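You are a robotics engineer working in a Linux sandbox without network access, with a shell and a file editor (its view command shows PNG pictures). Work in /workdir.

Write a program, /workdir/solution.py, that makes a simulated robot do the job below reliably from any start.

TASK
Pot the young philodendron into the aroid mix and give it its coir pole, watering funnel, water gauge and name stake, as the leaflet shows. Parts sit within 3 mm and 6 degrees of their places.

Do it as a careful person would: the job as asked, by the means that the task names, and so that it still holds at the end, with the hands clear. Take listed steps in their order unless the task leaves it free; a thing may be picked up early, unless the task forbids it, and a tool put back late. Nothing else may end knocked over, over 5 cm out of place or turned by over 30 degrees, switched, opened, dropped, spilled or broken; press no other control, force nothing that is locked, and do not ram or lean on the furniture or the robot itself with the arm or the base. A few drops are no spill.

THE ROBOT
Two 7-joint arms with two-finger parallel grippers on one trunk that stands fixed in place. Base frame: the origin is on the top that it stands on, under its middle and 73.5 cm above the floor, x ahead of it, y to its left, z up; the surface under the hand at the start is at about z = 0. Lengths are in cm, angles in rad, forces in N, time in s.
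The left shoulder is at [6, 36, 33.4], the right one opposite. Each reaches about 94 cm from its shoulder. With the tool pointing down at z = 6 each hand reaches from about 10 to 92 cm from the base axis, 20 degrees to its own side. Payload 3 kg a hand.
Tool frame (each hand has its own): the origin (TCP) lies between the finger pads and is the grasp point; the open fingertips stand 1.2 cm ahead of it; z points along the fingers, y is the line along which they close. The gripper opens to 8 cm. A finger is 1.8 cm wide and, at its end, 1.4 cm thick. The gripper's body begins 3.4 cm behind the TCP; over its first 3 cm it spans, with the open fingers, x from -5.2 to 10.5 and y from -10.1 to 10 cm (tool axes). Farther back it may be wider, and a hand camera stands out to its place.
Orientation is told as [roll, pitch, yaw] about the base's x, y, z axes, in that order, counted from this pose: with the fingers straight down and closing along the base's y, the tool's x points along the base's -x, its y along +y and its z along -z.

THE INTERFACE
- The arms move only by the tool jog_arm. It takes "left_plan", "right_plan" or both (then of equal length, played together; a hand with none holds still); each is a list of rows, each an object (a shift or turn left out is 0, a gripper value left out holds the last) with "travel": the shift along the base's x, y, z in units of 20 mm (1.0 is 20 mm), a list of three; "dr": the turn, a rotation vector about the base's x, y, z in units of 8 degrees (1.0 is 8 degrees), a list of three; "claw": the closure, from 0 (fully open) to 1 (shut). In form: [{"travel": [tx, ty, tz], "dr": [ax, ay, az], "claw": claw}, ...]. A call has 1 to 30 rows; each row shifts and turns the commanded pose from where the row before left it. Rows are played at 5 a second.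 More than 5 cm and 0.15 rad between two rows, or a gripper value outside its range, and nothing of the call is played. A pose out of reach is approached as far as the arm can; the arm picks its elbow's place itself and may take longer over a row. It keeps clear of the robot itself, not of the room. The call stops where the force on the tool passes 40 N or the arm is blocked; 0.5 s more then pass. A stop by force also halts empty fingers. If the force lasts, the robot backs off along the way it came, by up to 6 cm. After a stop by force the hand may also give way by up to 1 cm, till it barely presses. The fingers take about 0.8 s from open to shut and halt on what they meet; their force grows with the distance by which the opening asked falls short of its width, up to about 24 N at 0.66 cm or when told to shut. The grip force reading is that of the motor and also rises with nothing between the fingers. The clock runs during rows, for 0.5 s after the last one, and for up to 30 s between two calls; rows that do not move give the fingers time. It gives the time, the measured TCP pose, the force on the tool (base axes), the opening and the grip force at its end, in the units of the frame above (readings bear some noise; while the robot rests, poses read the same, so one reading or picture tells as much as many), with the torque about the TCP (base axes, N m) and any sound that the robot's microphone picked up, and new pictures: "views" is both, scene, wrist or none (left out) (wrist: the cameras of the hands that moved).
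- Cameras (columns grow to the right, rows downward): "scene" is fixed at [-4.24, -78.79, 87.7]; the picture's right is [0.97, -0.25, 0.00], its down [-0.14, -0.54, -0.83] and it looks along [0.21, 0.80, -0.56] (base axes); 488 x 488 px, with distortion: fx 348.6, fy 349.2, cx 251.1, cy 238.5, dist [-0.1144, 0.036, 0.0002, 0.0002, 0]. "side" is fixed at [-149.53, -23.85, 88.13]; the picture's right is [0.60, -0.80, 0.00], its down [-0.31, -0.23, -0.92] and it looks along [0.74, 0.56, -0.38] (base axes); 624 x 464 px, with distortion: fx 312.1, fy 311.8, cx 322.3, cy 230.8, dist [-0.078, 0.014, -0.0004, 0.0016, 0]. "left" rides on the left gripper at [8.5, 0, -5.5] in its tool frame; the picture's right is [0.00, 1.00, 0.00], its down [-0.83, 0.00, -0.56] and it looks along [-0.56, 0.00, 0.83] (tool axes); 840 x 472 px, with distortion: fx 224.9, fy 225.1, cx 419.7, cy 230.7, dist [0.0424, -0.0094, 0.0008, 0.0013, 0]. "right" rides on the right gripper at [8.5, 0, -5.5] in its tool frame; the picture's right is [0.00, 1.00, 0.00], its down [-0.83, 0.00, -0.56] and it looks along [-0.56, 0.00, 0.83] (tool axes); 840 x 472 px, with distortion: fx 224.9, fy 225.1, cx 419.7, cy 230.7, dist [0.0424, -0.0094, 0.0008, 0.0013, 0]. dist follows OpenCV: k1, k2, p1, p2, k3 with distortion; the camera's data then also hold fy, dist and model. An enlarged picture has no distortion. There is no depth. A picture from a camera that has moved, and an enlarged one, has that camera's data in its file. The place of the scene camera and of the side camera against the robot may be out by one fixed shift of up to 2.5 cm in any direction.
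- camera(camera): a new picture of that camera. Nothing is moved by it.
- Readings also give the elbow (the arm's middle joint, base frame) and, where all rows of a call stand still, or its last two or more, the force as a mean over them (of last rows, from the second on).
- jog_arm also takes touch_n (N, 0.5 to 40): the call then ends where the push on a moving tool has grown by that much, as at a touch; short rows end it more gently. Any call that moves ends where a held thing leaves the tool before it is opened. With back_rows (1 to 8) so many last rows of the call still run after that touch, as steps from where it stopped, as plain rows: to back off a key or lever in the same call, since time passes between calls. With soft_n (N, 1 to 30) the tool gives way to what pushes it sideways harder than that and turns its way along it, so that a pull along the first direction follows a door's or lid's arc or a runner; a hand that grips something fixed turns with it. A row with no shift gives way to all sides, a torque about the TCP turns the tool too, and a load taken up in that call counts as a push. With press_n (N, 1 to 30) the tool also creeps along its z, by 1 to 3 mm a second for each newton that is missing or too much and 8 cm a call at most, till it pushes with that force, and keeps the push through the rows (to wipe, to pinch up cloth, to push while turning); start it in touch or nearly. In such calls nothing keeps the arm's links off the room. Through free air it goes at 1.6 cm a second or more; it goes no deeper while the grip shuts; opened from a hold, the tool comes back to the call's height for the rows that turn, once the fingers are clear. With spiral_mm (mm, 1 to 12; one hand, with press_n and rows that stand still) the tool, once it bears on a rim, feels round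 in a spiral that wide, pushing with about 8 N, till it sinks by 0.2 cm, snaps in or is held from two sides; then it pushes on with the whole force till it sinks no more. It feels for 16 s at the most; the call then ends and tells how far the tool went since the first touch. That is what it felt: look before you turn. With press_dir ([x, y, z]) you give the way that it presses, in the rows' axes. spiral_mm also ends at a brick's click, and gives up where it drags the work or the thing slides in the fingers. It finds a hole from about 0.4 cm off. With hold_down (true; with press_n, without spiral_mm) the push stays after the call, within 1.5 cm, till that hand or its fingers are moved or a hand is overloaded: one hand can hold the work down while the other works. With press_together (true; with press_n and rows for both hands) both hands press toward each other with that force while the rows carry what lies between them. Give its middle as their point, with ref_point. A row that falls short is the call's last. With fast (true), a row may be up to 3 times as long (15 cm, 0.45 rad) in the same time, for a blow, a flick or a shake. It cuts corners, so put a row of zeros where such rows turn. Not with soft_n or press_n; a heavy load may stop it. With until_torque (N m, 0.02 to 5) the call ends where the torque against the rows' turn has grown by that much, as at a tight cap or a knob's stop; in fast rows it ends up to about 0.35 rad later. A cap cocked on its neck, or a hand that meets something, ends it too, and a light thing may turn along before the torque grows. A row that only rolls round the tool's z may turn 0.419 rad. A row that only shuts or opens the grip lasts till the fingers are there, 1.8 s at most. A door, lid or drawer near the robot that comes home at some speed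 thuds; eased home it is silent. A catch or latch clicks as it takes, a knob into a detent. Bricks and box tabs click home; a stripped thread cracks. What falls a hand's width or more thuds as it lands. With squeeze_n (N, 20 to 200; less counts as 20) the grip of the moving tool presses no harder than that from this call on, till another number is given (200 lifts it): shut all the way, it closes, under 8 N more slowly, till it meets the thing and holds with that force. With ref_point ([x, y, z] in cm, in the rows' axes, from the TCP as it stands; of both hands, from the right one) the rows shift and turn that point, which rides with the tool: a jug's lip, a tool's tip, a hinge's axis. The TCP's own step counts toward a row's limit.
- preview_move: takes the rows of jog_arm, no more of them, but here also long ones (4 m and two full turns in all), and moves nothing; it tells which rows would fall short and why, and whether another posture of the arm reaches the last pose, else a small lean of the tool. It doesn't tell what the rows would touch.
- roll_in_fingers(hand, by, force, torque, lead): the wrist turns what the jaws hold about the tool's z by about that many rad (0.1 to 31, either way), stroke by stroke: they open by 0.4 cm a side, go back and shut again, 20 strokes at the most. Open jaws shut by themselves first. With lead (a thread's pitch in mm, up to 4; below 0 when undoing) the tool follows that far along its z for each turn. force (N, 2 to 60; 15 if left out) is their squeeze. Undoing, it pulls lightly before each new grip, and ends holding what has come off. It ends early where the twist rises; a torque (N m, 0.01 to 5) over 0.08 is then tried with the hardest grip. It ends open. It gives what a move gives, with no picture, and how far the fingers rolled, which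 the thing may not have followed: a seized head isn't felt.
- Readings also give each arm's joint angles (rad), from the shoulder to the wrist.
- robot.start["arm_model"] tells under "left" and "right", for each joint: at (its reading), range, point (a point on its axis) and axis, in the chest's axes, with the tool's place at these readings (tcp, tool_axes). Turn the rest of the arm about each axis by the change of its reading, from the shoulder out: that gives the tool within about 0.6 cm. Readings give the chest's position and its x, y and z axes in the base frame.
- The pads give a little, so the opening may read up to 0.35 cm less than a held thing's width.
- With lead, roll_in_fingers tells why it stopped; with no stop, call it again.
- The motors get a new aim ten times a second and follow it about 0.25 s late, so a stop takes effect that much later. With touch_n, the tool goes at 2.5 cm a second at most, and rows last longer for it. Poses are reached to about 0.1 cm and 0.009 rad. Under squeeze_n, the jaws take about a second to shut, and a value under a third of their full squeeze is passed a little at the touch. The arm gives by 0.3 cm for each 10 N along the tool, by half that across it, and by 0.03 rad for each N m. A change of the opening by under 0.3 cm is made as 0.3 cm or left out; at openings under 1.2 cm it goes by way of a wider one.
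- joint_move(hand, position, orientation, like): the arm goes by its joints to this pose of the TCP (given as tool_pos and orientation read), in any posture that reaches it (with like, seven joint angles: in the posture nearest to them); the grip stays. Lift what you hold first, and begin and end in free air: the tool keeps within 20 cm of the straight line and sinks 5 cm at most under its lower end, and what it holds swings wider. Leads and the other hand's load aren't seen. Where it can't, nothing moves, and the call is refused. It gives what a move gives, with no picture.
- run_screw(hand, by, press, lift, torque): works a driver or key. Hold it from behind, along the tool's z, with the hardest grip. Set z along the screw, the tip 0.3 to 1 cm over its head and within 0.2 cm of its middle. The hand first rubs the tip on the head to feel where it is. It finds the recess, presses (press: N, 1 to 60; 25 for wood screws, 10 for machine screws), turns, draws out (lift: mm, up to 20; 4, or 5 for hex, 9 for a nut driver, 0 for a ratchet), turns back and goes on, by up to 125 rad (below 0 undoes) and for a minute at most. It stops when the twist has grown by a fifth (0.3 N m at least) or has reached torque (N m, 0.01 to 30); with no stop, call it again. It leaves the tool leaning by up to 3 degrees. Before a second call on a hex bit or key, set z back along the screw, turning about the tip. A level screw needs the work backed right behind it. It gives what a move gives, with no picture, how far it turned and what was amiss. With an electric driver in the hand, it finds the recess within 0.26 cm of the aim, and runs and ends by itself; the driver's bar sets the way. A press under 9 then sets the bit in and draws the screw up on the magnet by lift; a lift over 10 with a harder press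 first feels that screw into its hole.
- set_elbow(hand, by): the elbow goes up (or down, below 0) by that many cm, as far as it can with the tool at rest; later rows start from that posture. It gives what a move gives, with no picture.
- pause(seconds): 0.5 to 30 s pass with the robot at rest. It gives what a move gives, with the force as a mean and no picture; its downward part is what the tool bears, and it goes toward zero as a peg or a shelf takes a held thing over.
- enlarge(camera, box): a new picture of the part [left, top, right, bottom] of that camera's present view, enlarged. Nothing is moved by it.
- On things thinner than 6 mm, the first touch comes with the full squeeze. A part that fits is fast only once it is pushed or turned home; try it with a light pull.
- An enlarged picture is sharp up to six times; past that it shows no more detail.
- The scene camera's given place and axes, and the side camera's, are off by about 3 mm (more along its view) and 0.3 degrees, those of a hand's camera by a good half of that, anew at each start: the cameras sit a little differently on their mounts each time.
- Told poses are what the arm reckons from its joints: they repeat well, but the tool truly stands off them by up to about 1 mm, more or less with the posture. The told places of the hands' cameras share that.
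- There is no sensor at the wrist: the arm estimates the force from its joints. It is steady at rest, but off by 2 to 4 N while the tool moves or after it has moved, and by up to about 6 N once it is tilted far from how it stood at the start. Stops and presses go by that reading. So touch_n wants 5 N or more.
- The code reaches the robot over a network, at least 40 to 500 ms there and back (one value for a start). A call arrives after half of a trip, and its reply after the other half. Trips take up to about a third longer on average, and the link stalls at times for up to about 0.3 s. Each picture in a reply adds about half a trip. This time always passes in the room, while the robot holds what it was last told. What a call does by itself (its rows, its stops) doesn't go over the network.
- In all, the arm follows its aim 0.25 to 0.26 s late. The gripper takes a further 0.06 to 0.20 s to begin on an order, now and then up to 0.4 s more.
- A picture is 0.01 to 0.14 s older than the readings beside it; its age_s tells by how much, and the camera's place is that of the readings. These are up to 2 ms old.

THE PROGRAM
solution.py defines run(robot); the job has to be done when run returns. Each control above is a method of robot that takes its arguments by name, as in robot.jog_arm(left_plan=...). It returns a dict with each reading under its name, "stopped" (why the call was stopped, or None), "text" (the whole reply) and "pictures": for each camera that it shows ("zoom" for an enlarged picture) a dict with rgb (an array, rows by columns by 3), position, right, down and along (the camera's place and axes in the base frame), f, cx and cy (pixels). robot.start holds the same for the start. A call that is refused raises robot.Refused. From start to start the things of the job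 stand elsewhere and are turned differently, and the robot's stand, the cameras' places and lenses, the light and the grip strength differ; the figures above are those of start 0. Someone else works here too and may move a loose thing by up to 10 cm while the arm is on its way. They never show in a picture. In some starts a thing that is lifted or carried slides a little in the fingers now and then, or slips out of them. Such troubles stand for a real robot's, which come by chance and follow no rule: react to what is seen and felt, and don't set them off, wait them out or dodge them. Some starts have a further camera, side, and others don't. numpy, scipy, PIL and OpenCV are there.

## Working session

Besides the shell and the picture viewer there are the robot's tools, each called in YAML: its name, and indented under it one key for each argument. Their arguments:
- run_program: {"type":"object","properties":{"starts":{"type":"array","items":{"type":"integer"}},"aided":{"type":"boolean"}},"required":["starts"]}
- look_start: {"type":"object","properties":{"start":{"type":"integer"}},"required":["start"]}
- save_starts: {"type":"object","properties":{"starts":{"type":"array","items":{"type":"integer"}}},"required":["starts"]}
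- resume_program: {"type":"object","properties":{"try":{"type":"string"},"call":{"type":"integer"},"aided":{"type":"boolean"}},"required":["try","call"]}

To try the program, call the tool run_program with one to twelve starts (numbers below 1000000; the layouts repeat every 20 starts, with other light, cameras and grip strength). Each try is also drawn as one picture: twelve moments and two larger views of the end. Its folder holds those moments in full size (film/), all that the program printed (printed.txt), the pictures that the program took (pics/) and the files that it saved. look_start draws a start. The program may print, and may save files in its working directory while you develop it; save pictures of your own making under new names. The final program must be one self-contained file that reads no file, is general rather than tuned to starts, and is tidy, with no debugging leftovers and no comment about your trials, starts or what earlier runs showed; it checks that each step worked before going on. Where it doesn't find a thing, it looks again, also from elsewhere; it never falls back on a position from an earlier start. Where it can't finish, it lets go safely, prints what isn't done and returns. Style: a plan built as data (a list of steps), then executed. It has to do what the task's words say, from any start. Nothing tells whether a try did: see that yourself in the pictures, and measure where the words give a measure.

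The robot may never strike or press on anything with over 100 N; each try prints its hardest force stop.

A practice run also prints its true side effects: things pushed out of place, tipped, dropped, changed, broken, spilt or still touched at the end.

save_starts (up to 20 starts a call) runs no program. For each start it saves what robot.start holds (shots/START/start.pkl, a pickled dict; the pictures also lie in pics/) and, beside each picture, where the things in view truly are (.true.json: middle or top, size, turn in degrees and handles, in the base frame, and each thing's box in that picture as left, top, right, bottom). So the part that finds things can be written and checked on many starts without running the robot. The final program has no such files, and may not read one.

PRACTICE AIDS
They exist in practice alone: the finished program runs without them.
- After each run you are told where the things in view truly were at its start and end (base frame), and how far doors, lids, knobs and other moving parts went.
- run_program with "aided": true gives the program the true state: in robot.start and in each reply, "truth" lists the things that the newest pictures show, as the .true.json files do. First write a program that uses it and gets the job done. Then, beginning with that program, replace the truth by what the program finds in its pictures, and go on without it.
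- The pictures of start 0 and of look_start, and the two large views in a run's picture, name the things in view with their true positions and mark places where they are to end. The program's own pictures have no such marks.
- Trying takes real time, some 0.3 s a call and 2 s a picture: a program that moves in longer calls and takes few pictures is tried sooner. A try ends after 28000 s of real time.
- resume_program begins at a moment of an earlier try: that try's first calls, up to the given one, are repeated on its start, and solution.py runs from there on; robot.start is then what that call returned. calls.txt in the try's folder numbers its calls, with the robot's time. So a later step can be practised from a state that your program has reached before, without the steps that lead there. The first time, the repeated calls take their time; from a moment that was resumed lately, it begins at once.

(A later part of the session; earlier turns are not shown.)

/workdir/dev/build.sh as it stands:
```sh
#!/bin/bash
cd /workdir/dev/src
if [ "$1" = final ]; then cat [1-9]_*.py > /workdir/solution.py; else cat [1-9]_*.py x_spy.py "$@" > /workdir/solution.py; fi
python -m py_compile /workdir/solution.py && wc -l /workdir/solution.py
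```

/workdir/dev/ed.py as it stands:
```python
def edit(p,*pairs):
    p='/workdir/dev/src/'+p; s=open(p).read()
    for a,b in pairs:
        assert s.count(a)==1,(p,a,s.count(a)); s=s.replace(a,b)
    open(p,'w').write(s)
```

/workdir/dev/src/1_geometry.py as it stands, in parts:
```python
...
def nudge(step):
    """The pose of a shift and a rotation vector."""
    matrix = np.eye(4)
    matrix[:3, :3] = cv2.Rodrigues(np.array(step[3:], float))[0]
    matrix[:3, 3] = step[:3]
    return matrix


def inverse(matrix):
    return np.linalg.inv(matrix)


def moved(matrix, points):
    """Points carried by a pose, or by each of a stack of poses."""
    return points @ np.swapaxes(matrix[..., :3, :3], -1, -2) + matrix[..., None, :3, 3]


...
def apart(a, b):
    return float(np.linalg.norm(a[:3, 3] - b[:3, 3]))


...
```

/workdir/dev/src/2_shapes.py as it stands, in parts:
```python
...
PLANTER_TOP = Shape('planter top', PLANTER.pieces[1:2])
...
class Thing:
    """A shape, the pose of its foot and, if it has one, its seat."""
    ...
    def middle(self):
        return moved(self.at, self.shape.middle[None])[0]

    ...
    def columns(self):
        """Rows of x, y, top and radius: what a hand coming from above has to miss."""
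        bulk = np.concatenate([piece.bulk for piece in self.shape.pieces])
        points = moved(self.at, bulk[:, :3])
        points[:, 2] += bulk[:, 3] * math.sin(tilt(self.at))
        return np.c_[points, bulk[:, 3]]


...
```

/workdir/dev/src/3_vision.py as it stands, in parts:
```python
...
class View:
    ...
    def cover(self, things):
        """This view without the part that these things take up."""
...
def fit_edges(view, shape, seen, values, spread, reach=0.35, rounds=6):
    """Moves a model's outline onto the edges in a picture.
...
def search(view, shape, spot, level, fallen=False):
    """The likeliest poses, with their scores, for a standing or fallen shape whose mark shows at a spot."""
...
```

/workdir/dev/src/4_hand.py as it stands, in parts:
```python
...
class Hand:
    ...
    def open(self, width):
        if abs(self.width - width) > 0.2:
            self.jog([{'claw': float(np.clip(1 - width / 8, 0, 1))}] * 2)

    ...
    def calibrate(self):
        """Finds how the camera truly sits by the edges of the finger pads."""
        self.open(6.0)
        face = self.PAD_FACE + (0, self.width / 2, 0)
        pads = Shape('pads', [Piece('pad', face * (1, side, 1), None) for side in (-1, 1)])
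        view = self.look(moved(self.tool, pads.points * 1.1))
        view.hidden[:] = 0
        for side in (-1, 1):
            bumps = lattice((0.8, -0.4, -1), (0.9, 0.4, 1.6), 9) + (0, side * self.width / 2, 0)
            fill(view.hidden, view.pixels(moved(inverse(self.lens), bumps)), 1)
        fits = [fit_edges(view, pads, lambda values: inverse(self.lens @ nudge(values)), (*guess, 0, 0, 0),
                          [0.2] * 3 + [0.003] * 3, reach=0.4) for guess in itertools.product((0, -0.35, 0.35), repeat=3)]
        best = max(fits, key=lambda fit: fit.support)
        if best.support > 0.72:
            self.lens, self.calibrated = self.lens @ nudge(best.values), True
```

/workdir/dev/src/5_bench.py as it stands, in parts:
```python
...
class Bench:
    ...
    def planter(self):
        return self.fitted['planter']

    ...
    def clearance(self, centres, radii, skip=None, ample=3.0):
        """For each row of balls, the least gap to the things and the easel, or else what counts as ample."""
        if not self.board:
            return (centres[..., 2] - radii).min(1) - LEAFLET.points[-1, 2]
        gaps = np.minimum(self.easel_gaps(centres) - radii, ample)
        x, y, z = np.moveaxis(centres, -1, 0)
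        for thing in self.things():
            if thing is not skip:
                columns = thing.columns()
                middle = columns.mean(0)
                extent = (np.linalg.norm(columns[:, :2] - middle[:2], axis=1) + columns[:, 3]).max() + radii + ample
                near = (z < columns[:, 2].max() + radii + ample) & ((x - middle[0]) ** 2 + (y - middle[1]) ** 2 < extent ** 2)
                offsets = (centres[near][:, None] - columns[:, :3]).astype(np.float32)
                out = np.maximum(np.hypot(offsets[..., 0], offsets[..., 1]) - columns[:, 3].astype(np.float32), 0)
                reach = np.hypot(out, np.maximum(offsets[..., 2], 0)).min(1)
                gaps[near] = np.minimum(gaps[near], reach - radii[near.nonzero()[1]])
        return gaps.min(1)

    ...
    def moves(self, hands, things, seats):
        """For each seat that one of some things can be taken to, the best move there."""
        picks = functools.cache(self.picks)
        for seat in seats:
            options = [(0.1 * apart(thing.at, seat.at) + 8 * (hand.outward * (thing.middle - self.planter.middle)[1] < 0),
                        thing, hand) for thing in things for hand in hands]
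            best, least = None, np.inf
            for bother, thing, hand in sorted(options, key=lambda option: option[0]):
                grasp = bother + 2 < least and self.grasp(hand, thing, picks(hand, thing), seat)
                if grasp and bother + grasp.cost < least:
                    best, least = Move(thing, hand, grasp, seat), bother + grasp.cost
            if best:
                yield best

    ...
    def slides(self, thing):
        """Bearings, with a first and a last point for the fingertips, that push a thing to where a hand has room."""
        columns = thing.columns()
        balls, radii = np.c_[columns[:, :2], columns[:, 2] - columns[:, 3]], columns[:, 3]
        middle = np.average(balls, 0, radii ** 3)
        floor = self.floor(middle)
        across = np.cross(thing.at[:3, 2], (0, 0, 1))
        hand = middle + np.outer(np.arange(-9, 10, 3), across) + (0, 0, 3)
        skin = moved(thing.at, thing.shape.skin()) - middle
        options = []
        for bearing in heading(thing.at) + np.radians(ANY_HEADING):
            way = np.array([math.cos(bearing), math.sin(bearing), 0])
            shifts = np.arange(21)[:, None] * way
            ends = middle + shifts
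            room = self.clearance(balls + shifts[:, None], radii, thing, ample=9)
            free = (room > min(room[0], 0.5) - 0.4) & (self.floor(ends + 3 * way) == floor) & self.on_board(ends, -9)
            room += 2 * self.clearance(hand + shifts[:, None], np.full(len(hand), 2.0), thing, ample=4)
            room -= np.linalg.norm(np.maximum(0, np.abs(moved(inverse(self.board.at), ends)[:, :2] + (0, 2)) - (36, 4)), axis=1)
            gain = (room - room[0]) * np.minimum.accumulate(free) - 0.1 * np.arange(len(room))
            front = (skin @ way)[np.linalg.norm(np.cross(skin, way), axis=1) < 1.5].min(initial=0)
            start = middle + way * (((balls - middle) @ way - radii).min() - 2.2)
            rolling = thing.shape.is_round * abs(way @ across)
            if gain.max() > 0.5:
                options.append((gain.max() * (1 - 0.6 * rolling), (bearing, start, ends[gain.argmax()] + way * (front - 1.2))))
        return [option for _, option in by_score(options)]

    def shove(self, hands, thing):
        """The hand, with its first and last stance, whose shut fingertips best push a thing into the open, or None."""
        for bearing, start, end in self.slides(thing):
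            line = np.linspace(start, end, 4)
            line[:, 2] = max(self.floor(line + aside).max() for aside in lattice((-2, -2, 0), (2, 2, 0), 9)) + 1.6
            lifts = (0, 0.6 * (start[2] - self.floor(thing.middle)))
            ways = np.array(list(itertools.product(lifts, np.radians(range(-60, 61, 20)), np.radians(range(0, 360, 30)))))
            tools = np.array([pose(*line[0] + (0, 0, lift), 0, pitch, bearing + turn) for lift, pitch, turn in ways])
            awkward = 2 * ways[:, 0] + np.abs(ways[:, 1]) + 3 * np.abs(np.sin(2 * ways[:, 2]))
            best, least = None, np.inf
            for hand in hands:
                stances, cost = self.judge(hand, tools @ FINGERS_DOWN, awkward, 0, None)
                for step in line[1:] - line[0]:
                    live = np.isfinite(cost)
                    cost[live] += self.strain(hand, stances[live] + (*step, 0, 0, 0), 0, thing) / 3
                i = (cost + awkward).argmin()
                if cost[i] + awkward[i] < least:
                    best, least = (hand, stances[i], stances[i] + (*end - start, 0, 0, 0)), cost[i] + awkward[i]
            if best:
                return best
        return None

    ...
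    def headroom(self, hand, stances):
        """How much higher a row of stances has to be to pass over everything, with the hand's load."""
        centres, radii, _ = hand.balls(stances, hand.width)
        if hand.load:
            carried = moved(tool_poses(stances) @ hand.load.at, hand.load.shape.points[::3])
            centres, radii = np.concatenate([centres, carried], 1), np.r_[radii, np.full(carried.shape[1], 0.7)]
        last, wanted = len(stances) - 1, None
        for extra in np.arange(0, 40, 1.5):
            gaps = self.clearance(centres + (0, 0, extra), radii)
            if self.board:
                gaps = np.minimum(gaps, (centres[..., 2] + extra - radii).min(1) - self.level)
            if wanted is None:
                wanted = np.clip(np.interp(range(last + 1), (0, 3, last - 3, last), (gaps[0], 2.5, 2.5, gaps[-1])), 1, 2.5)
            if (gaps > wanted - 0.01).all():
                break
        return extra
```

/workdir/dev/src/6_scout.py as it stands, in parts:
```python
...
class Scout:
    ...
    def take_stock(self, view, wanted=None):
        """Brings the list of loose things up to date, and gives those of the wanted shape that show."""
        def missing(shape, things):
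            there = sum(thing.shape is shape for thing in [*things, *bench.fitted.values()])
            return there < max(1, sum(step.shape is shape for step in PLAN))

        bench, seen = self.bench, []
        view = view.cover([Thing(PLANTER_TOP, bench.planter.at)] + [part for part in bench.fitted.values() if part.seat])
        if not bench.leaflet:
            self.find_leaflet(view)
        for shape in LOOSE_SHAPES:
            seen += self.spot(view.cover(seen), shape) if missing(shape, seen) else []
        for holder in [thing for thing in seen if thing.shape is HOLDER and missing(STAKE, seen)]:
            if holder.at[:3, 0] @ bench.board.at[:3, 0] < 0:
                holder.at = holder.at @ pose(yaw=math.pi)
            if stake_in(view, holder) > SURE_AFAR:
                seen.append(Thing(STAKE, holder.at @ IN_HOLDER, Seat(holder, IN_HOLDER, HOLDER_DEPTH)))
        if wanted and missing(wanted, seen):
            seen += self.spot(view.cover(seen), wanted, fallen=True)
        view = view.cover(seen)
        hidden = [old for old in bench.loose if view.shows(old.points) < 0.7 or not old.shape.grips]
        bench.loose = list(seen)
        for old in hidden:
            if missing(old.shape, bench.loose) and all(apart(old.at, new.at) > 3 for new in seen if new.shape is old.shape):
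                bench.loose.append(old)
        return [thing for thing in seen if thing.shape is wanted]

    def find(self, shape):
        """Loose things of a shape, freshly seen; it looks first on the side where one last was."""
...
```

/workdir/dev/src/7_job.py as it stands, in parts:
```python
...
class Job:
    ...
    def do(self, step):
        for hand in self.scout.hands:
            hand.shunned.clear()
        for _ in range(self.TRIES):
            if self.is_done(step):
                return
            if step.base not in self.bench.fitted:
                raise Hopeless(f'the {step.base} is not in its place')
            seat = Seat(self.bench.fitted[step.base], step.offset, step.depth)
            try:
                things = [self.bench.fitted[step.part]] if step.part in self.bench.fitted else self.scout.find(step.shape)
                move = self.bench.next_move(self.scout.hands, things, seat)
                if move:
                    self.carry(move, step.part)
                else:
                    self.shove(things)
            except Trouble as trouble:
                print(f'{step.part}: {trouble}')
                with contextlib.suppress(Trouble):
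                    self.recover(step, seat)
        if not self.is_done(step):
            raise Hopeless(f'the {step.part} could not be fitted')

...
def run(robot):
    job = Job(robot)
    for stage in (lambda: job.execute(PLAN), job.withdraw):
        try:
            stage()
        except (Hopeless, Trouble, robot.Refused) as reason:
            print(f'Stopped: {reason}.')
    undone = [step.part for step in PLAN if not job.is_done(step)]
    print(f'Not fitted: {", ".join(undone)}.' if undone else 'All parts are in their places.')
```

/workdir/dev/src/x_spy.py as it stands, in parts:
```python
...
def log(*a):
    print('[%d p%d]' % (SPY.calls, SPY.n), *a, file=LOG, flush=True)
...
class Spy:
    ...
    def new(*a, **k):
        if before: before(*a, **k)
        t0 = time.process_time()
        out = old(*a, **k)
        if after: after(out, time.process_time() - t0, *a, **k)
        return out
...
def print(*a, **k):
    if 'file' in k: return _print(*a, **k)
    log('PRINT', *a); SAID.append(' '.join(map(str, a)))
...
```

run_program:
  starts: [100,101,102,103,104,105,106,107,108,109,110,111]
  aided: true

```text
start 100: the program ran to its end; ended at 519 s after 354 calls; force stops 0; side effects: none; picture: runs/036_start100/film.png
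truly, at the start (base frame, cm): young philodendron middle [38.5, 20.4, 8.5], turned 165.0 degrees; coir pole section middle [36.5, -17.2, 5.4], turned 131.0 degrees; coir pole section middle [48.5, -24.5, 5.4], turned 71.0 degrees; coir pole section middle [49.0, -4.8, 5.4], turned -92.0 degrees; watering funnel middle [38.8, -30.0, 3.3], turned -170.0 degrees; water gauge middle [48.5, 39.6, 4.8], turned -157.0 degrees; bamboo name stake middle [43.1, 33.5, 4.9], turned -90.0 degrees; leaflet middle [66.2, 7.3, 13.3], turned -91.0 degrees; glazed planter middle [35.0, 3.5, 6.4], turned -90.0 degrees
truly, at the end (base frame, cm): young philodendron middle [30.0, 3.9, 14.1], turned -92.0 degrees; coir pole section middle [38.4, 3.5, 21.4], turned 131.0 degrees; coir pole section middle [38.4, 3.5, 28.4], turned 69.0 degrees; coir pole section middle [38.4, 3.5, 14.4], turned -92.0 degrees; watering funnel middle [38.4, 3.6, 33.3], turned -167.0 degrees; water gauge middle [36.5, -1.3, 10.6], turned -157.0 degrees; bamboo name stake middle [36.1, 8.2, 10.1], turned -90.0 degrees
1 troubles; All parts are in their places. calls 354 t 519.0 cpu 48

start 101: the program ran to its end; ended at 572 s after 345 calls; force stops 0; side effects: none; picture: runs/036_start101/film.png
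truly, at the start (base frame, cm): young philodendron middle [31.9, 11.8, 8.5], turned 131.0 degrees; coir pole section middle [50.7, -14.9, 5.4], turned 141.0 degrees; coir pole section middle [48.8, -35.4, 5.4], turned 96.0 degrees; coir pole section middle [47.9, -27.5, 5.4], turned -80.0 degrees; watering funnel middle [29.8, -46.4, 3.3], turned -129.0 degrees; water gauge middle [42.0, 25.0, 4.8], turned -133.0 degrees; bamboo name stake middle [43.1, 18.5, 4.9], turned -90.0 degrees; leaflet middle [65.6, -12.7, 13.3], turned -88.0 degrees; glazed planter middle [35.0, -11.5, 6.4], turned -90.0 degrees; work board middle [36.2, -11.5, 1.8], turned -90.0 degrees
truly, at the end (base frame, cm): young philodendron middle [30.0, -11.2, 14.1], turned -90.0 degrees; coir pole section middle [38.3, -11.5, 14.4], turned 141.0 degrees; coir pole section middle [38.4, -11.5, 28.4], turned 96.0 degrees; coir pole section middle [38.4, -11.5, 21.4], turned -80.0 degrees; watering funnel middle [38.4, -11.5, 33.3], turned -134.0 degrees; water gauge middle [36.6, -16.3, 10.6], turned 152.0 degrees; bamboo name stake middle [36.1, -6.7, 10.1], turned -90.0 degrees
1 troubles; All parts are in their places. calls 345 t 571.8 cpu 47

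start 102: the program ran to its end; ended at 494 s after 332 calls; force stops 0; side effects: none; picture: runs/036_start102/film.png
truly, at the start (base frame, cm): young philodendron middle [32.2, 15.8, 8.5], turned 23.0 degrees; coir pole section middle [41.5, -15.9, 5.4], turned 136.0 degrees; coir pole section middle [40.3, -39.2, 5.4], turned 17.0 degrees; coir pole section middle [48.6, -7.5, 5.4], turned -130.0 degrees; watering funnel middle [38.2, -28.6, 3.3], turned -143.0 degrees; water gauge middle [46.6, 23.4, 4.8], turned 75.0 degrees; bamboo name stake middle [43.1, 28.5, 4.9], turned -90.0 degrees; leaflet middle [66.2, -6.4, 13.3], turned -89.0 degrees; glazed planter middle [35.0, -1.5, 6.4], turned -90.0 degrees; work board middle [36.2, -1.5, 1.8], turned -90.0 degrees
truly, at the end (base frame, cm): young philodendron middle [30.0, -1.2, 14.1], turned -91.0 degrees; coir pole section middle [38.4, -1.5, 21.4], turned 135.0 degrees; coir pole section middle [38.4, -1.5, 28.4], turned 17.0 degrees; coir pole section middle [38.4, -1.5, 14.4], turned 155.0 degrees; watering funnel middle [38.4, -1.5, 33.3], turned -143.0 degrees; water gauge middle [36.6, -6.3, 10.6], turned 90.0 degrees; bamboo name stake middle [36.2, 3.2, 10.1], turned -90.0 degrees
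0 troubles; All parts are in their places. calls 332 t 494.0 cpu 45

start 103: the program ran to its end; ended at 482 s after 329 calls; force stops 0; side effects: none; picture: runs/036_start103/film.png
truly, at the start (base frame, cm): young philodendron middle [35.5, 21.1, 8.5], turned -88.0 degrees; coir pole section middle [34.0, -11.8, 5.4], turned -117.0 degrees; coir pole section middle [25.3, -29.7, 5.4], turned -21.0 degrees; coir pole section middle [44.8, -15.1, 5.4], turned -92.0 degrees; watering funnel middle [41.1, -28.1, 3.3], turned -152.0 degrees; water gauge middle [46.7, 17.0, 4.8], turned -168.0 degrees; bamboo name stake middle [38.1, 33.5, 4.9], turned -90.0 degrees; leaflet middle [60.1, 13.0, 13.3], turned -89.0 degrees; glazed planter middle [30.0, 3.5, 6.4], turned -90.0 degrees; work board middle [31.2, 3.5, 1.8], turned -90.0 degrees
truly, at the end (base frame, cm): young philodendron middle [25.0, 3.9, 14.1], turned -90.0 degrees; coir pole section middle [33.4, 3.5, 14.4], turned -132.0 degrees; coir pole section middle [33.4, 3.6, 28.4], turned -22.0 degrees; coir pole section middle [33.4, 3.6, 21.4], turned -93.0 degrees; watering funnel middle [33.5, 3.6, 33.3], turned -153.0 degrees; water gauge middle [31.5, -1.3, 10.6], turned -93.0 degrees; bamboo name stake middle [31.1, 8.2, 10.1], turned -90.0 degrees
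0 troubles; All parts are in their places. calls 329 t 481.8 cpu 45

start 104: the program ran to its end; ended at 536 s after 328 calls; force stops 0; side effects: none; picture: runs/036_start104/film.png
truly, at the start (base frame, cm): young philodendron middle [46.4, 13.9, 8.5], turned 1.0 degrees; coir pole section middle [32.9, -17.0, 5.4], turned -77.0 degrees; coir pole section middle [33.8, -25.2, 5.4], turned 16.0 degrees; coir pole section middle [42.0, -17.9, 5.4], turned 78.0 degrees; watering funnel middle [45.6, -37.3, 3.3], turned 95.0 degrees; water gauge middle [33.4, 36.5, 4.8], turned -26.0 degrees; bamboo name stake middle [43.1, 28.5, 4.9], turned -90.0 degrees; leaflet middle [64.4, 0.0, 13.3], turned -90.0 degrees; glazed planter middle [35.0, -1.5, 6.4], turned -90.0 degrees
truly, at the end (base frame, cm): young philodendron middle [30.0, -1.2, 14.1], turned -91.0 degrees; coir pole section middle [38.4, -1.5, 21.4], turned -77.0 degrees; coir pole section middle [38.4, -1.5, 28.4], turned 17.0 degrees; coir pole section middle [38.4, -1.5, 14.4], turned 108.0 degrees; watering funnel middle [38.4, -1.5, 33.3], turned 96.0 degrees; water gauge middle [36.6, -6.3, 10.6], turned -70.0 degrees; bamboo name stake middle [36.1, 3.2, 10.1], turned -90.0 degrees
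0 troubles; All parts are in their places. calls 328 t 535.9 cpu 44

start 105: the program ran to its end; ended at 470 s after 345 calls; force stops 0; side effects: none; picture: runs/036_start105/film.png
truly, at the start (base frame, cm): young philodendron middle [30.6, 25.5, 8.5], turned 103.0 degrees; coir pole section middle [31.7, -11.1, 5.4], turned -11.0 degrees; coir pole section middle [45.7, 5.4, 5.4], turned 119.0 degrees; watering funnel middle [40.1, -20.5, 3.3], turned 174.0 degrees; bamboo name stake middle [38.1, 33.5, 4.9], turned -90.0 degrees; leaflet middle [61.0, 6.4, 13.3], turned -90.0 degrees; glazed planter middle [29.9, 3.5, 6.4], turned -90.0 degrees; work board middle [31.2, 3.5, 1.8], turned -90.0 degrees
truly, at the end (base frame, cm): young philodendron middle [25.1, 3.7, 14.1], turned -88.0 degrees; coir pole section middle [33.4, 3.6, 21.4], turned -11.0 degrees; coir pole section middle [33.4, 3.6, 28.4], turned -115.0 degrees; coir pole section middle [33.4, 3.6, 14.4], turned 118.0 degrees; watering funnel middle [33.4, 3.6, 33.3], turned 174.0 degrees; water gauge middle [31.6, -1.3, 10.6], turned -41.0 degrees; bamboo name stake middle [31.2, 8.3, 10.1], turned -90.0 degrees
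0 troubles; All parts are in their places. calls 345 t 469.6 cpu 45

start 106: the program ran to its end; ended at 519 s after 360 calls; force stops 0; side effects: none; picture: runs/036_start106/film.png
truly, at the start (base frame, cm): young philodendron middle [31.6, 25.4, 8.5], turned -109.0 degrees; coir pole section middle [37.6, -15.0, 5.4], turned -110.0 degrees; coir pole section middle [31.7, -27.0, 5.4], turned -177.0 degrees; coir pole section middle [49.6, -15.5, 5.4], turned -43.0 degrees; watering funnel middle [42.7, -29.3, 3.3], turned -134.0 degrees; water gauge middle [36.8, 36.7, 4.8], turned 123.0 degrees; bamboo name stake middle [43.1, 33.5, 4.9], turned -90.0 degrees; leaflet middle [65.7, 3.4, 13.3], turned -93.0 degrees; glazed planter middle [35.0, 3.5, 6.4], turned -90.0 degrees; work board middle [36.2, 3.5, 1.8], turned -90.0 degrees
truly, at the end (base frame, cm): young philodendron middle [30.0, 3.9, 14.1], turned -90.0 degrees; coir pole section middle [38.4, 3.5, 21.4], turned -111.0 degrees; coir pole section middle [38.4, 3.5, 28.4], turned -177.0 degrees; coir pole section middle [38.4, 3.5, 14.4], turned -88.0 degrees; watering funnel middle [38.5, 3.5, 33.3], turned -136.0 degrees; water gauge middle [36.6, -1.3, 10.6], turned 107.0 degrees; bamboo name stake middle [36.2, 8.2, 10.1], turned -90.0 degrees
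1 troubles; All parts are in their places. calls 360 t 518.8 cpu 46

start 107: the program ran to its end; ended at 562 s after 355 calls; force stops 0; side effects: none; picture: runs/036_start107/film.png
truly, at the start (base frame, cm): young philodendron middle [37.1, 22.9, 8.5], turned 104.0 degrees; coir pole section middle [28.0, -10.0, 5.4], turned 110.0 degrees; coir pole section middle [28.4, -25.4, 5.4], turned 127.0 degrees; coir pole section middle [36.6, -12.0, 5.4], turned 152.0 degrees; watering funnel middle [36.7, -30.1, 3.3], turned 97.0 degrees; water gauge middle [27.2, 36.3, 4.8], turned -56.0 degrees; bamboo name stake middle [38.1, 33.5, 4.9], turned -90.0 degrees; leaflet middle [60.7, 3.0, 13.3], turned -93.0 degrees; glazed planter middle [30.0, 3.5, 6.4], turned -90.0 degrees
truly, at the end (base frame, cm): young philodendron middle [25.1, 3.8, 14.1], turned -90.0 degrees; coir pole section middle [33.4, 3.4, 21.4], turned 111.0 degrees; coir pole section middle [33.4, 3.4, 28.4], turned 128.0 degrees; coir pole section middle [33.4, 3.5, 14.4], turned -164.0 degrees; watering funnel middle [33.4, 3.4, 33.3], turned 97.0 degrees; water gauge middle [31.6, -1.3, 10.6], turned -55.0 degrees; bamboo name stake middle [31.2, 8.2, 10.1], turned -90.0 degrees
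1 troubles; All parts are in their places. calls 355 t 562.1 cpu 49

start 108: the program ran to its end; ended at 469 s after 339 calls; force stops 0; side effects: none; picture: runs/036_start108/film.png
truly, at the start (base frame, cm): young philodendron middle [46.7, 13.1, 8.5], turned 135.0 degrees; coir pole section middle [48.6, -10.5, 5.4], turned -28.0 degrees; coir pole section middle [35.4, -37.3, 5.4], turned -72.0 degrees; coir pole section middle [48.5, -2.1, 5.4], turned 75.0 degrees; watering funnel middle [48.2, -38.5, 3.3], turned -20.0 degrees; water gauge middle [40.7, 29.7, 4.8], turned 95.0 degrees; bamboo name stake middle [43.1, 23.5, 4.9], turned -90.0 degrees; leaflet middle [66.5, -2.8, 13.3], turned -91.0 degrees
truly, at the end (base frame, cm): young philodendron middle [30.0, -6.2, 14.1], turned -91.0 degrees; coir pole section middle [38.4, -6.6, 14.4], turned -44.0 degrees; coir pole section middle [38.4, -6.6, 28.4], turned -72.0 degrees; coir pole section middle [38.4, -6.6, 21.4], turned 75.0 degrees; watering funnel middle [38.4, -6.6, 33.3], turned -21.0 degrees; water gauge middle [36.5, -11.4, 10.6], turned 20.0 degrees; bamboo name stake middle [36.2, -1.8, 10.1], turned -90.0 degrees
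0 troubles; All parts are in their places. calls 339 t 469.0 cpu 46

start 109: the program ran to its end; ended at 485 s after 361 calls; force stops 0; side effects: none; picture: runs/036_start109/film.png
truly, at the start (base frame, cm): young philodendron middle [37.1, 20.0, 8.5], turned 17.0 degrees; coir pole section middle [41.0, -13.0, 5.4], turned -29.0 degrees; coir pole section middle [42.6, -21.8, 5.4], turned 113.0 degrees; coir pole section middle [31.3, -11.6, 5.4], turned 88.0 degrees; watering funnel middle [35.5, -29.8, 3.3], turned -153.0 degrees; water gauge middle [34.2, 31.9, 4.8], turned -112.0 degrees; bamboo name stake middle [38.1, 33.5, 4.9], turned -90.0 degrees; leaflet middle [60.8, 5.6, 13.3], turned -89.0 degrees; glazed planter middle [30.0, 3.5, 6.4], turned -90.0 degrees; work board middle [31.2, 3.5, 1.8], turned -90.0 degrees
truly, at the end (base frame, cm): young philodendron middle [25.0, 3.8, 14.1], turned -91.0 degrees; coir pole section middle [33.4, 3.5, 21.4], turned -30.0 degrees; coir pole section middle [33.4, 3.5, 28.4], turned 114.0 degrees; coir pole section middle [33.4, 3.5, 14.4], turned 148.0 degrees; watering funnel middle [33.4, 3.5, 33.3], turned -150.0 degrees; water gauge middle [31.5, -1.3, 10.6], turned -112.0 degrees; bamboo name stake middle [31.1, 8.2, 10.1], turned -91.0 degrees
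1 troubles; All parts are in their places. calls 361 t 485.4 cpu 49

start 110: the program ran to its end; ended at 627 s after 351 calls; force stops 0; side effects: none; picture: runs/036_start110/film.png
truly, at the start (base frame, cm): young philodendron middle [28.3, 23.6, 8.5], turned -112.0 degrees; coir pole section middle [24.8, -10.2, 5.4], turned -109.0 degrees; coir pole section middle [43.6, -29.9, 5.4], turned -166.0 degrees; coir pole section middle [39.8, -11.7, 5.4], turned -18.0 degrees; watering funnel middle [34.9, -28.2, 3.3], turned -38.0 degrees; water gauge middle [42.6, 28.7, 4.8], turned 75.0 degrees; bamboo name stake middle [38.1, 33.5, 4.9], turned -90.0 degrees; leaflet middle [60.4, 1.8, 13.3], turned -89.0 degrees; glazed planter middle [30.0, 3.5, 6.4], turned -90.0 degrees; work board middle [31.2, 3.5, 1.8], turned -90.0 degrees
truly, at the end (base frame, cm): young philodendron middle [25.0, 3.8, 14.1], turned -89.0 degrees; coir pole section middle [33.4, 3.5, 21.4], turned -110.0 degrees; coir pole section middle [33.4, 3.5, 28.4], turned -167.0 degrees; coir pole section middle [33.4, 3.5, 14.4], turned -33.0 degrees; watering funnel middle [33.3, 3.5, 33.3], turned -39.0 degrees; water gauge middle [31.5, -1.3, 10.6], turned 75.0 degrees; bamboo name stake middle [31.2, 8.2, 10.1], turned -90.0 degrees
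0 troubles; All parts are in their places. calls 351 t 626.4 cpu 46

start 111: the program ran to its end; ended at 528 s after 377 calls; force stops 0; side effects: none; picture: runs/036_start111/film.png
truly, at the start (base frame, cm): young philodendron middle [29.8, 24.9, 8.5], turned -175.0 degrees; coir pole section middle [27.6, -13.7, 5.4], turned 46.0 degrees; coir pole section middle [29.5, -32.3, 5.4], turned 14.0 degrees; coir pole section middle [44.5, 3.5, 5.4], turned -105.0 degrees; watering funnel middle [47.3, -21.9, 3.3], turned 169.0 degrees; water gauge middle [41.0, 39.6, 4.8], turned -73.0 degrees; bamboo name stake middle [38.1, 33.5, 4.9], turned -90.0 degrees; leaflet middle [60.3, 8.8, 13.3], turned -91.0 degrees; glazed planter middle [30.0, 3.5, 6.4], turned -90.0 degrees; work board middle [31.2, 3.5, 1.8], turned -90.0 degrees
truly, at the end (base frame, cm): young philodendron middle [25.1, 3.9, 14.1], turned -92.0 degrees; coir pole section middle [33.4, 3.5, 21.4], turned 47.0 degrees; coir pole section middle [33.4, 3.4, 28.4], turned 14.0 degrees; coir pole section middle [33.4, 3.5, 14.4], turned -105.0 degrees; watering funnel middle [33.4, 3.5, 33.3], turned 169.0 degrees; water gauge middle [31.5, -1.3, 10.6], turned -103.0 degrees; bamboo name stake middle [31.2, 8.2, 10.1], turned -90.0 degrees
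1 troubles; All parts are in their places. calls 377 t 528.0 cpu 46
```

```bash
cd /workdir; grep PRINT runs/036_*/log.txt | grep -v "All parts" | cut -c1-150; grep -h "HELD slid" runs/03[26]_*/log.txt | awk '$5>0.15 || $5<-0.15' | wc -l;  grep -B1 -h "HELD slid" runs/0{20,21,23,24,32,36}_*/log.txt | awk '/HELD/ && ($5>0.15)' | head -0; python - <<'E'
import glob,re,collections
c=collections.Counter(); 
for f in sorted(glob.glob('runs/03[26]_*/log.txt')):
    part=None
    for l in open(f):
        if 'GRASP' in l and 'None' not in l: part=l.split()[5]
        m=re.search(r'HELD slid ([-\d.]+) (.*)',l)
        if m and abs(float(m.group(1)))>0.15: print(f.split('/')[1],part,m.group(1),m.group(2))
E
```

```text
runs/036_start100/log.txt:[257 p47] PRINT third pole section: it is not in the fingers
runs/036_start101/log.txt:[291 p53] PRINT funnel: it is no longer where it was
runs/036_start106/log.txt:[40 p6] PRINT philodendron: it is no longer where it was
runs/036_start107/log.txt:[292 p53] PRINT funnel: it is no longer where it was
runs/036_start109/log.txt:[262 p48] PRINT third pole section: it is not in the fingers
runs/036_start111/log.txt:[313 p55] PRINT funnel: it is no longer where it was
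8
032_start23 pole 1.25 err [-0.01 -0.02 -0.08] tilt 0.0/0
032_start23 pole 1.42 err [ 0.05 -0.02 -0.1 ] tilt 0.5/0
032_start26 funnel -0.44 err [-0.32 -0.17  0.27] tilt 3.6/6
032_start36 stake 0.88 err [-0.03 -0.1   0.15] tilt 0.1/0 yaw -90.0/-90.0
032_start36 stake 0.87 err [-0.02 -0.09  0.12] tilt 0.1/0 yaw -90.0/-90.0
032_start36 pole 0.25 err [ 0.03 -0.09 -0.05] tilt 11.1/11
036_start101 stake 0.92 err [ 0.02 -0.08  0.12] tilt 0.1/1 yaw -90.0/-90.0
036_start101 stake 0.91 err [ 0.03 -0.14  0.16] tilt 0.1/1 yaw -89.8/-90.0
```

```bash
cd /workdir; cat > solution.py <<'E'
import cv2
def run(robot):
    robot.jog_arm(left_plan=[{'travel':[-1.5,-0.9,0.2],'dr':[0,-0.9,0]}]*10, right_plan=[{'travel':[-0.5,-1.5,0]}]*10)
    cv2.imwrite('leaflet.png', robot.enlarge(camera='left',box=[230,0,610,240])['pictures']['zoom']['rgb'][...,::-1])
E
ls runs | head -5; ls view | head -30
```

```text
019_start0
019_start1
019_start3
019_start4
019_start5
a.png
b.png
b0.png
b1.png
c.png
funnel.png
gauge.png
plant.png
pole.png
stake.png
```

```bash
cd /workdir; dev/build.sh final; python - <<'E'
import cv2,glob,numpy as np
fs=sorted(glob.glob('runs/036_start10[0-9]/d0*_survey_*.png'))
def white(f):
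    im=cv2.imread(f).astype(int); return ((im.min(2)>150)&(np.ptp(im,axis=2)<30)).sum()
f=max(fs,key=white); print(f); im=cv2.imread(f)[::-1,::-1]; cv2.imwrite('view/a.png',cv2.resize(im,None,fx=1.3,fy=1.3,interpolation=cv2.INTER_CUBIC))
E
```

```text
1732 /workdir/solution.py
runs/036_start106/d063_survey_right.png
```

View /workdir/view/a.png

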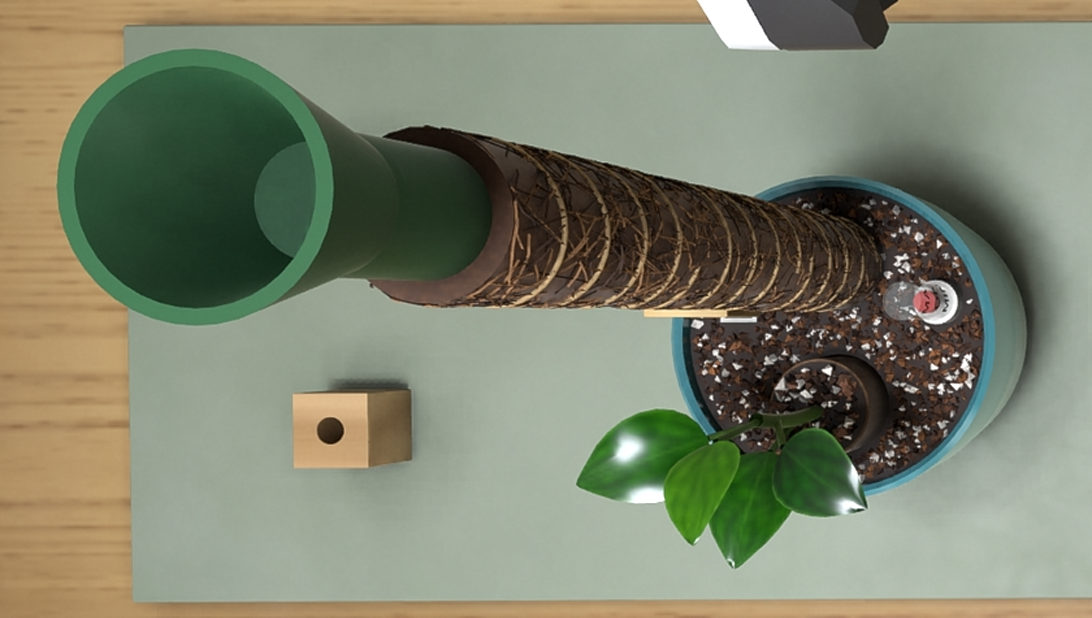

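```bash
cd /workdir; python - <<'E'
import cv2,glob,numpy as np
fs=sorted(glob.glob('runs/036_start1*/d00[23]_survey_*.png'))
def white(f):
    im=cv2.imread(f).astype(int)[250:]; return ((im.min(2)>150)&(np.ptp(im,axis=2)<30)).sum()
f=max(fs,key=white); print(f); im=cv2.imread(f)[::-1,::-1]; print(im.shape); cv2.imwrite('view/a.png',cv2.resize(im[:230,100:],None,fx=1.6,fy=1.6,interpolation=cv2.INTER_CUBIC))
E
```

```text
runs/036_start101/d002_survey_left.png
(475, 840, 3)
```

View /workdir/view/a.png

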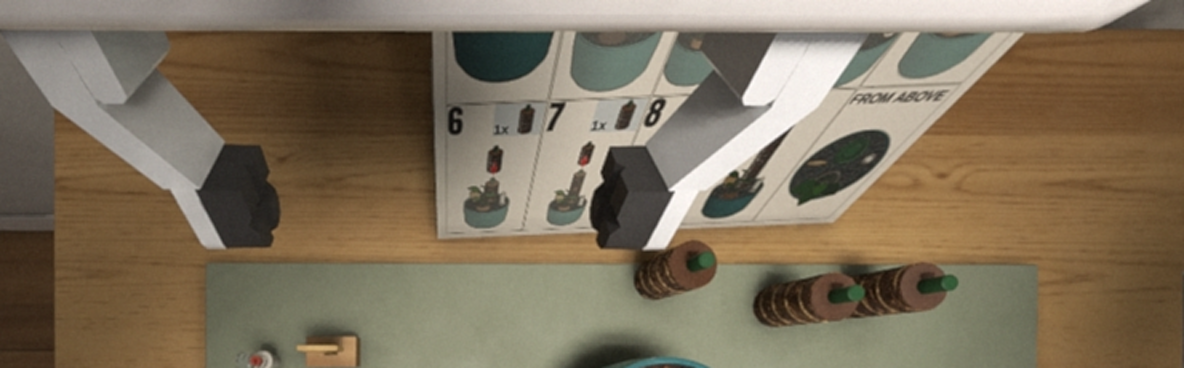

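```bash
cd /workdir; awk 'length>120{print FILENAME": "FNR": "length}' dev/src/[1-9]_*.py; python -m pyflakes solution.py 2>&1 | head; python - <<'E'
import ast,collections,re
src=open('solution.py').read(); t=ast.parse(src)
words=collections.Counter(re.findall(r'\w+',src))
for n in ast.walk(t):
    if isinstance(n,(ast.FunctionDef,ast.ClassDef)) and words[n.name]<2: print('unused def',n.name)
    if isinstance(n,ast.Name) and isinstance(n.ctx,ast.Store) and words[n.id]<2: print('unused',n.id)
    if isinstance(n,ast.Attribute) and isinstance(n.ctx,ast.Store) and words[n.attr]<2: print('unused attr',n.attr)
for f in ast.walk(t):
    if isinstance(f,ast.FunctionDef):
        loads={n.id for n in ast.walk(f) if isinstance(n,ast.Name) and isinstance(n.ctx,ast.Load)}
        for n in ast.walk(f):
            if isinstance(n,ast.Name) and isinstance(n.ctx,ast.Store) and n.id not in loads and n.id!='_': print(f.name,'local',n.id)
        for a in f.args.args:
            if a.arg not in loads and a.arg not in('self','_'): print(f.name,'arg',a.arg)
print([c for c in re.findall(r"^    '(\w+)': \(",src,re.M) if src.count("'%s'"%c)<2])
E
```

```text
dev/src/4_hand.py: 278: 121
dev/src/5_bench.py: 142: 126
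dev/src/5_bench.py: 214: 122
dev/src/5_bench.py: 262: 128
dev/src/5_bench.py: 268: 127
dev/src/5_bench.py: 277: 122
dev/src/5_bench.py: 326: 123
dev/src/6_scout.py: 159: 121
dev/src/6_scout.py: 175: 124
dev/src/7_job.py: 30: 122
python3.13: No module named pyflakes
unused def run
['table']
```

```bash
cd /workdir; python - <<'E'
exec(open('dev/ed.py').read())
edit('4_hand.py',
('''        fits = [fit_edges(view, pads, lambda values: inverse(self.lens @ nudge(values)), (*guess, 0, 0, 0),
                          [0.2] * 3 + [0.003] * 3, reach=0.4) for guess in itertools.product((0, -0.35, 0.35), repeat=3)]
''','''        fits = [fit_edges(view, pads, lambda values: inverse(self.lens @ nudge(values)), (*guess, 0, 0, 0),
                          [0.2] * 3 + [0.003] * 3, reach=0.4)
                for guess in itertools.product((0, -0.35, 0.35), repeat=3)]
'''))
edit('5_bench.py',
('''                near = (z < columns[:, 2].max() + radii + ample) & ((x - middle[0]) ** 2 + (y - middle[1]) ** 2 < extent ** 2)
''','''                near = (x - middle[0]) ** 2 + (y - middle[1]) ** 2 < extent ** 2
                near &= z < columns[:, 2].max() + radii + ample
'''),
('''        picks = functools.cache(self.picks)
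        for seat in seats:
            options = [(0.1 * apart(thing.at, seat.at) + 8 * (hand.outward * (thing.middle - self.planter.middle)[1] < 0),
                        thing, hand) for thing in things for hand in hands]
''','''        def is_across(hand, thing):
            return hand.outward * (thing.middle - self.planter.middle)[1] < 0

        picks = functools.cache(self.picks)
        for seat in seats:
            options = [(0.1 * apart(thing.at, seat.at) + 8 * is_across(hand, thing), thing, hand)
                       for thing in things for hand in hands]
'''),
('''            room -= np.linalg.norm(np.maximum(0, np.abs(moved(inverse(self.board.at), ends)[:, :2] + (0, 2)) - (36, 4)), axis=1)
''','''            outside = np.abs(moved(inverse(self.board.at), ends)[:, :2] + (0, 2)) - (36, 4)
            room -= np.linalg.norm(np.maximum(0, outside), axis=1)
'''),
('''                options.append((gain.max() * (1 - 0.6 * rolling), (bearing, start, ends[gain.argmax()] + way * (front - 1.2))))
''','''                end = ends[gain.argmax()] + way * (front - 1.2)
                options.append((gain.max() * (1 - 0.6 * rolling), (bearing, start, end)))
'''),
('''            ways = np.array(list(itertools.product(lifts, np.radians(range(-60, 61, 20)), np.radians(range(0, 360, 30)))))
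''','''            pitches, turns = np.radians(range(-60, 61, 20)), np.radians(range(0, 360, 30))
            ways = np.array(list(itertools.product(lifts, pitches, turns)))
'''),
('''                wanted = np.clip(np.interp(range(last + 1), (0, 3, last - 3, last), (gaps[0], 2.5, 2.5, gaps[-1])), 1, 2.5)
''','''                wanted = np.interp(range(last + 1), (0, 3, last - 3, last), (gaps[0], 2.5, 2.5, gaps[-1])).clip(1, 2.5)
'''))
edit('6_scout.py',
('''        view = view.cover([Thing(PLANTER_TOP, bench.planter.at)] + [part for part in bench.fitted.values() if part.seat])
''','''        parts = [part for part in bench.fitted.values() if part.seat]
        view = view.cover([Thing(PLANTER_TOP, bench.planter.at), *parts])
'''),
('''            if missing(old.shape, bench.loose) and all(apart(old.at, new.at) > 3 for new in seen if new.shape is old.shape):
''','''            is_distinct = all(apart(old.at, new.at) > 3 for new in seen if new.shape is old.shape)
            if is_distinct and missing(old.shape, bench.loose):
'''))
edit('7_job.py',
('''                things = [self.bench.fitted[step.part]] if step.part in self.bench.fitted else self.scout.find(step.shape)
''','''                askew = self.bench.fitted.get(step.part)
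                things = [askew] if askew else self.scout.find(step.shape)
'''),
('''        except (Hopeless, Trouble, robot.Refused) as reason:
            print(f'Stopped: {reason}.')
''','''        except Exception as reason:  # whatever ends the work, the hands still let go
            print(f'Stopped: {reason!r}.')
'''))
E
dev/build.sh final; awk 'length>120' solution.py; mkdir -p dev/src/old/v37; cp dev/src/*.py dev/src/old/v37/
```

```text
1743 /workdir/solution.py
```

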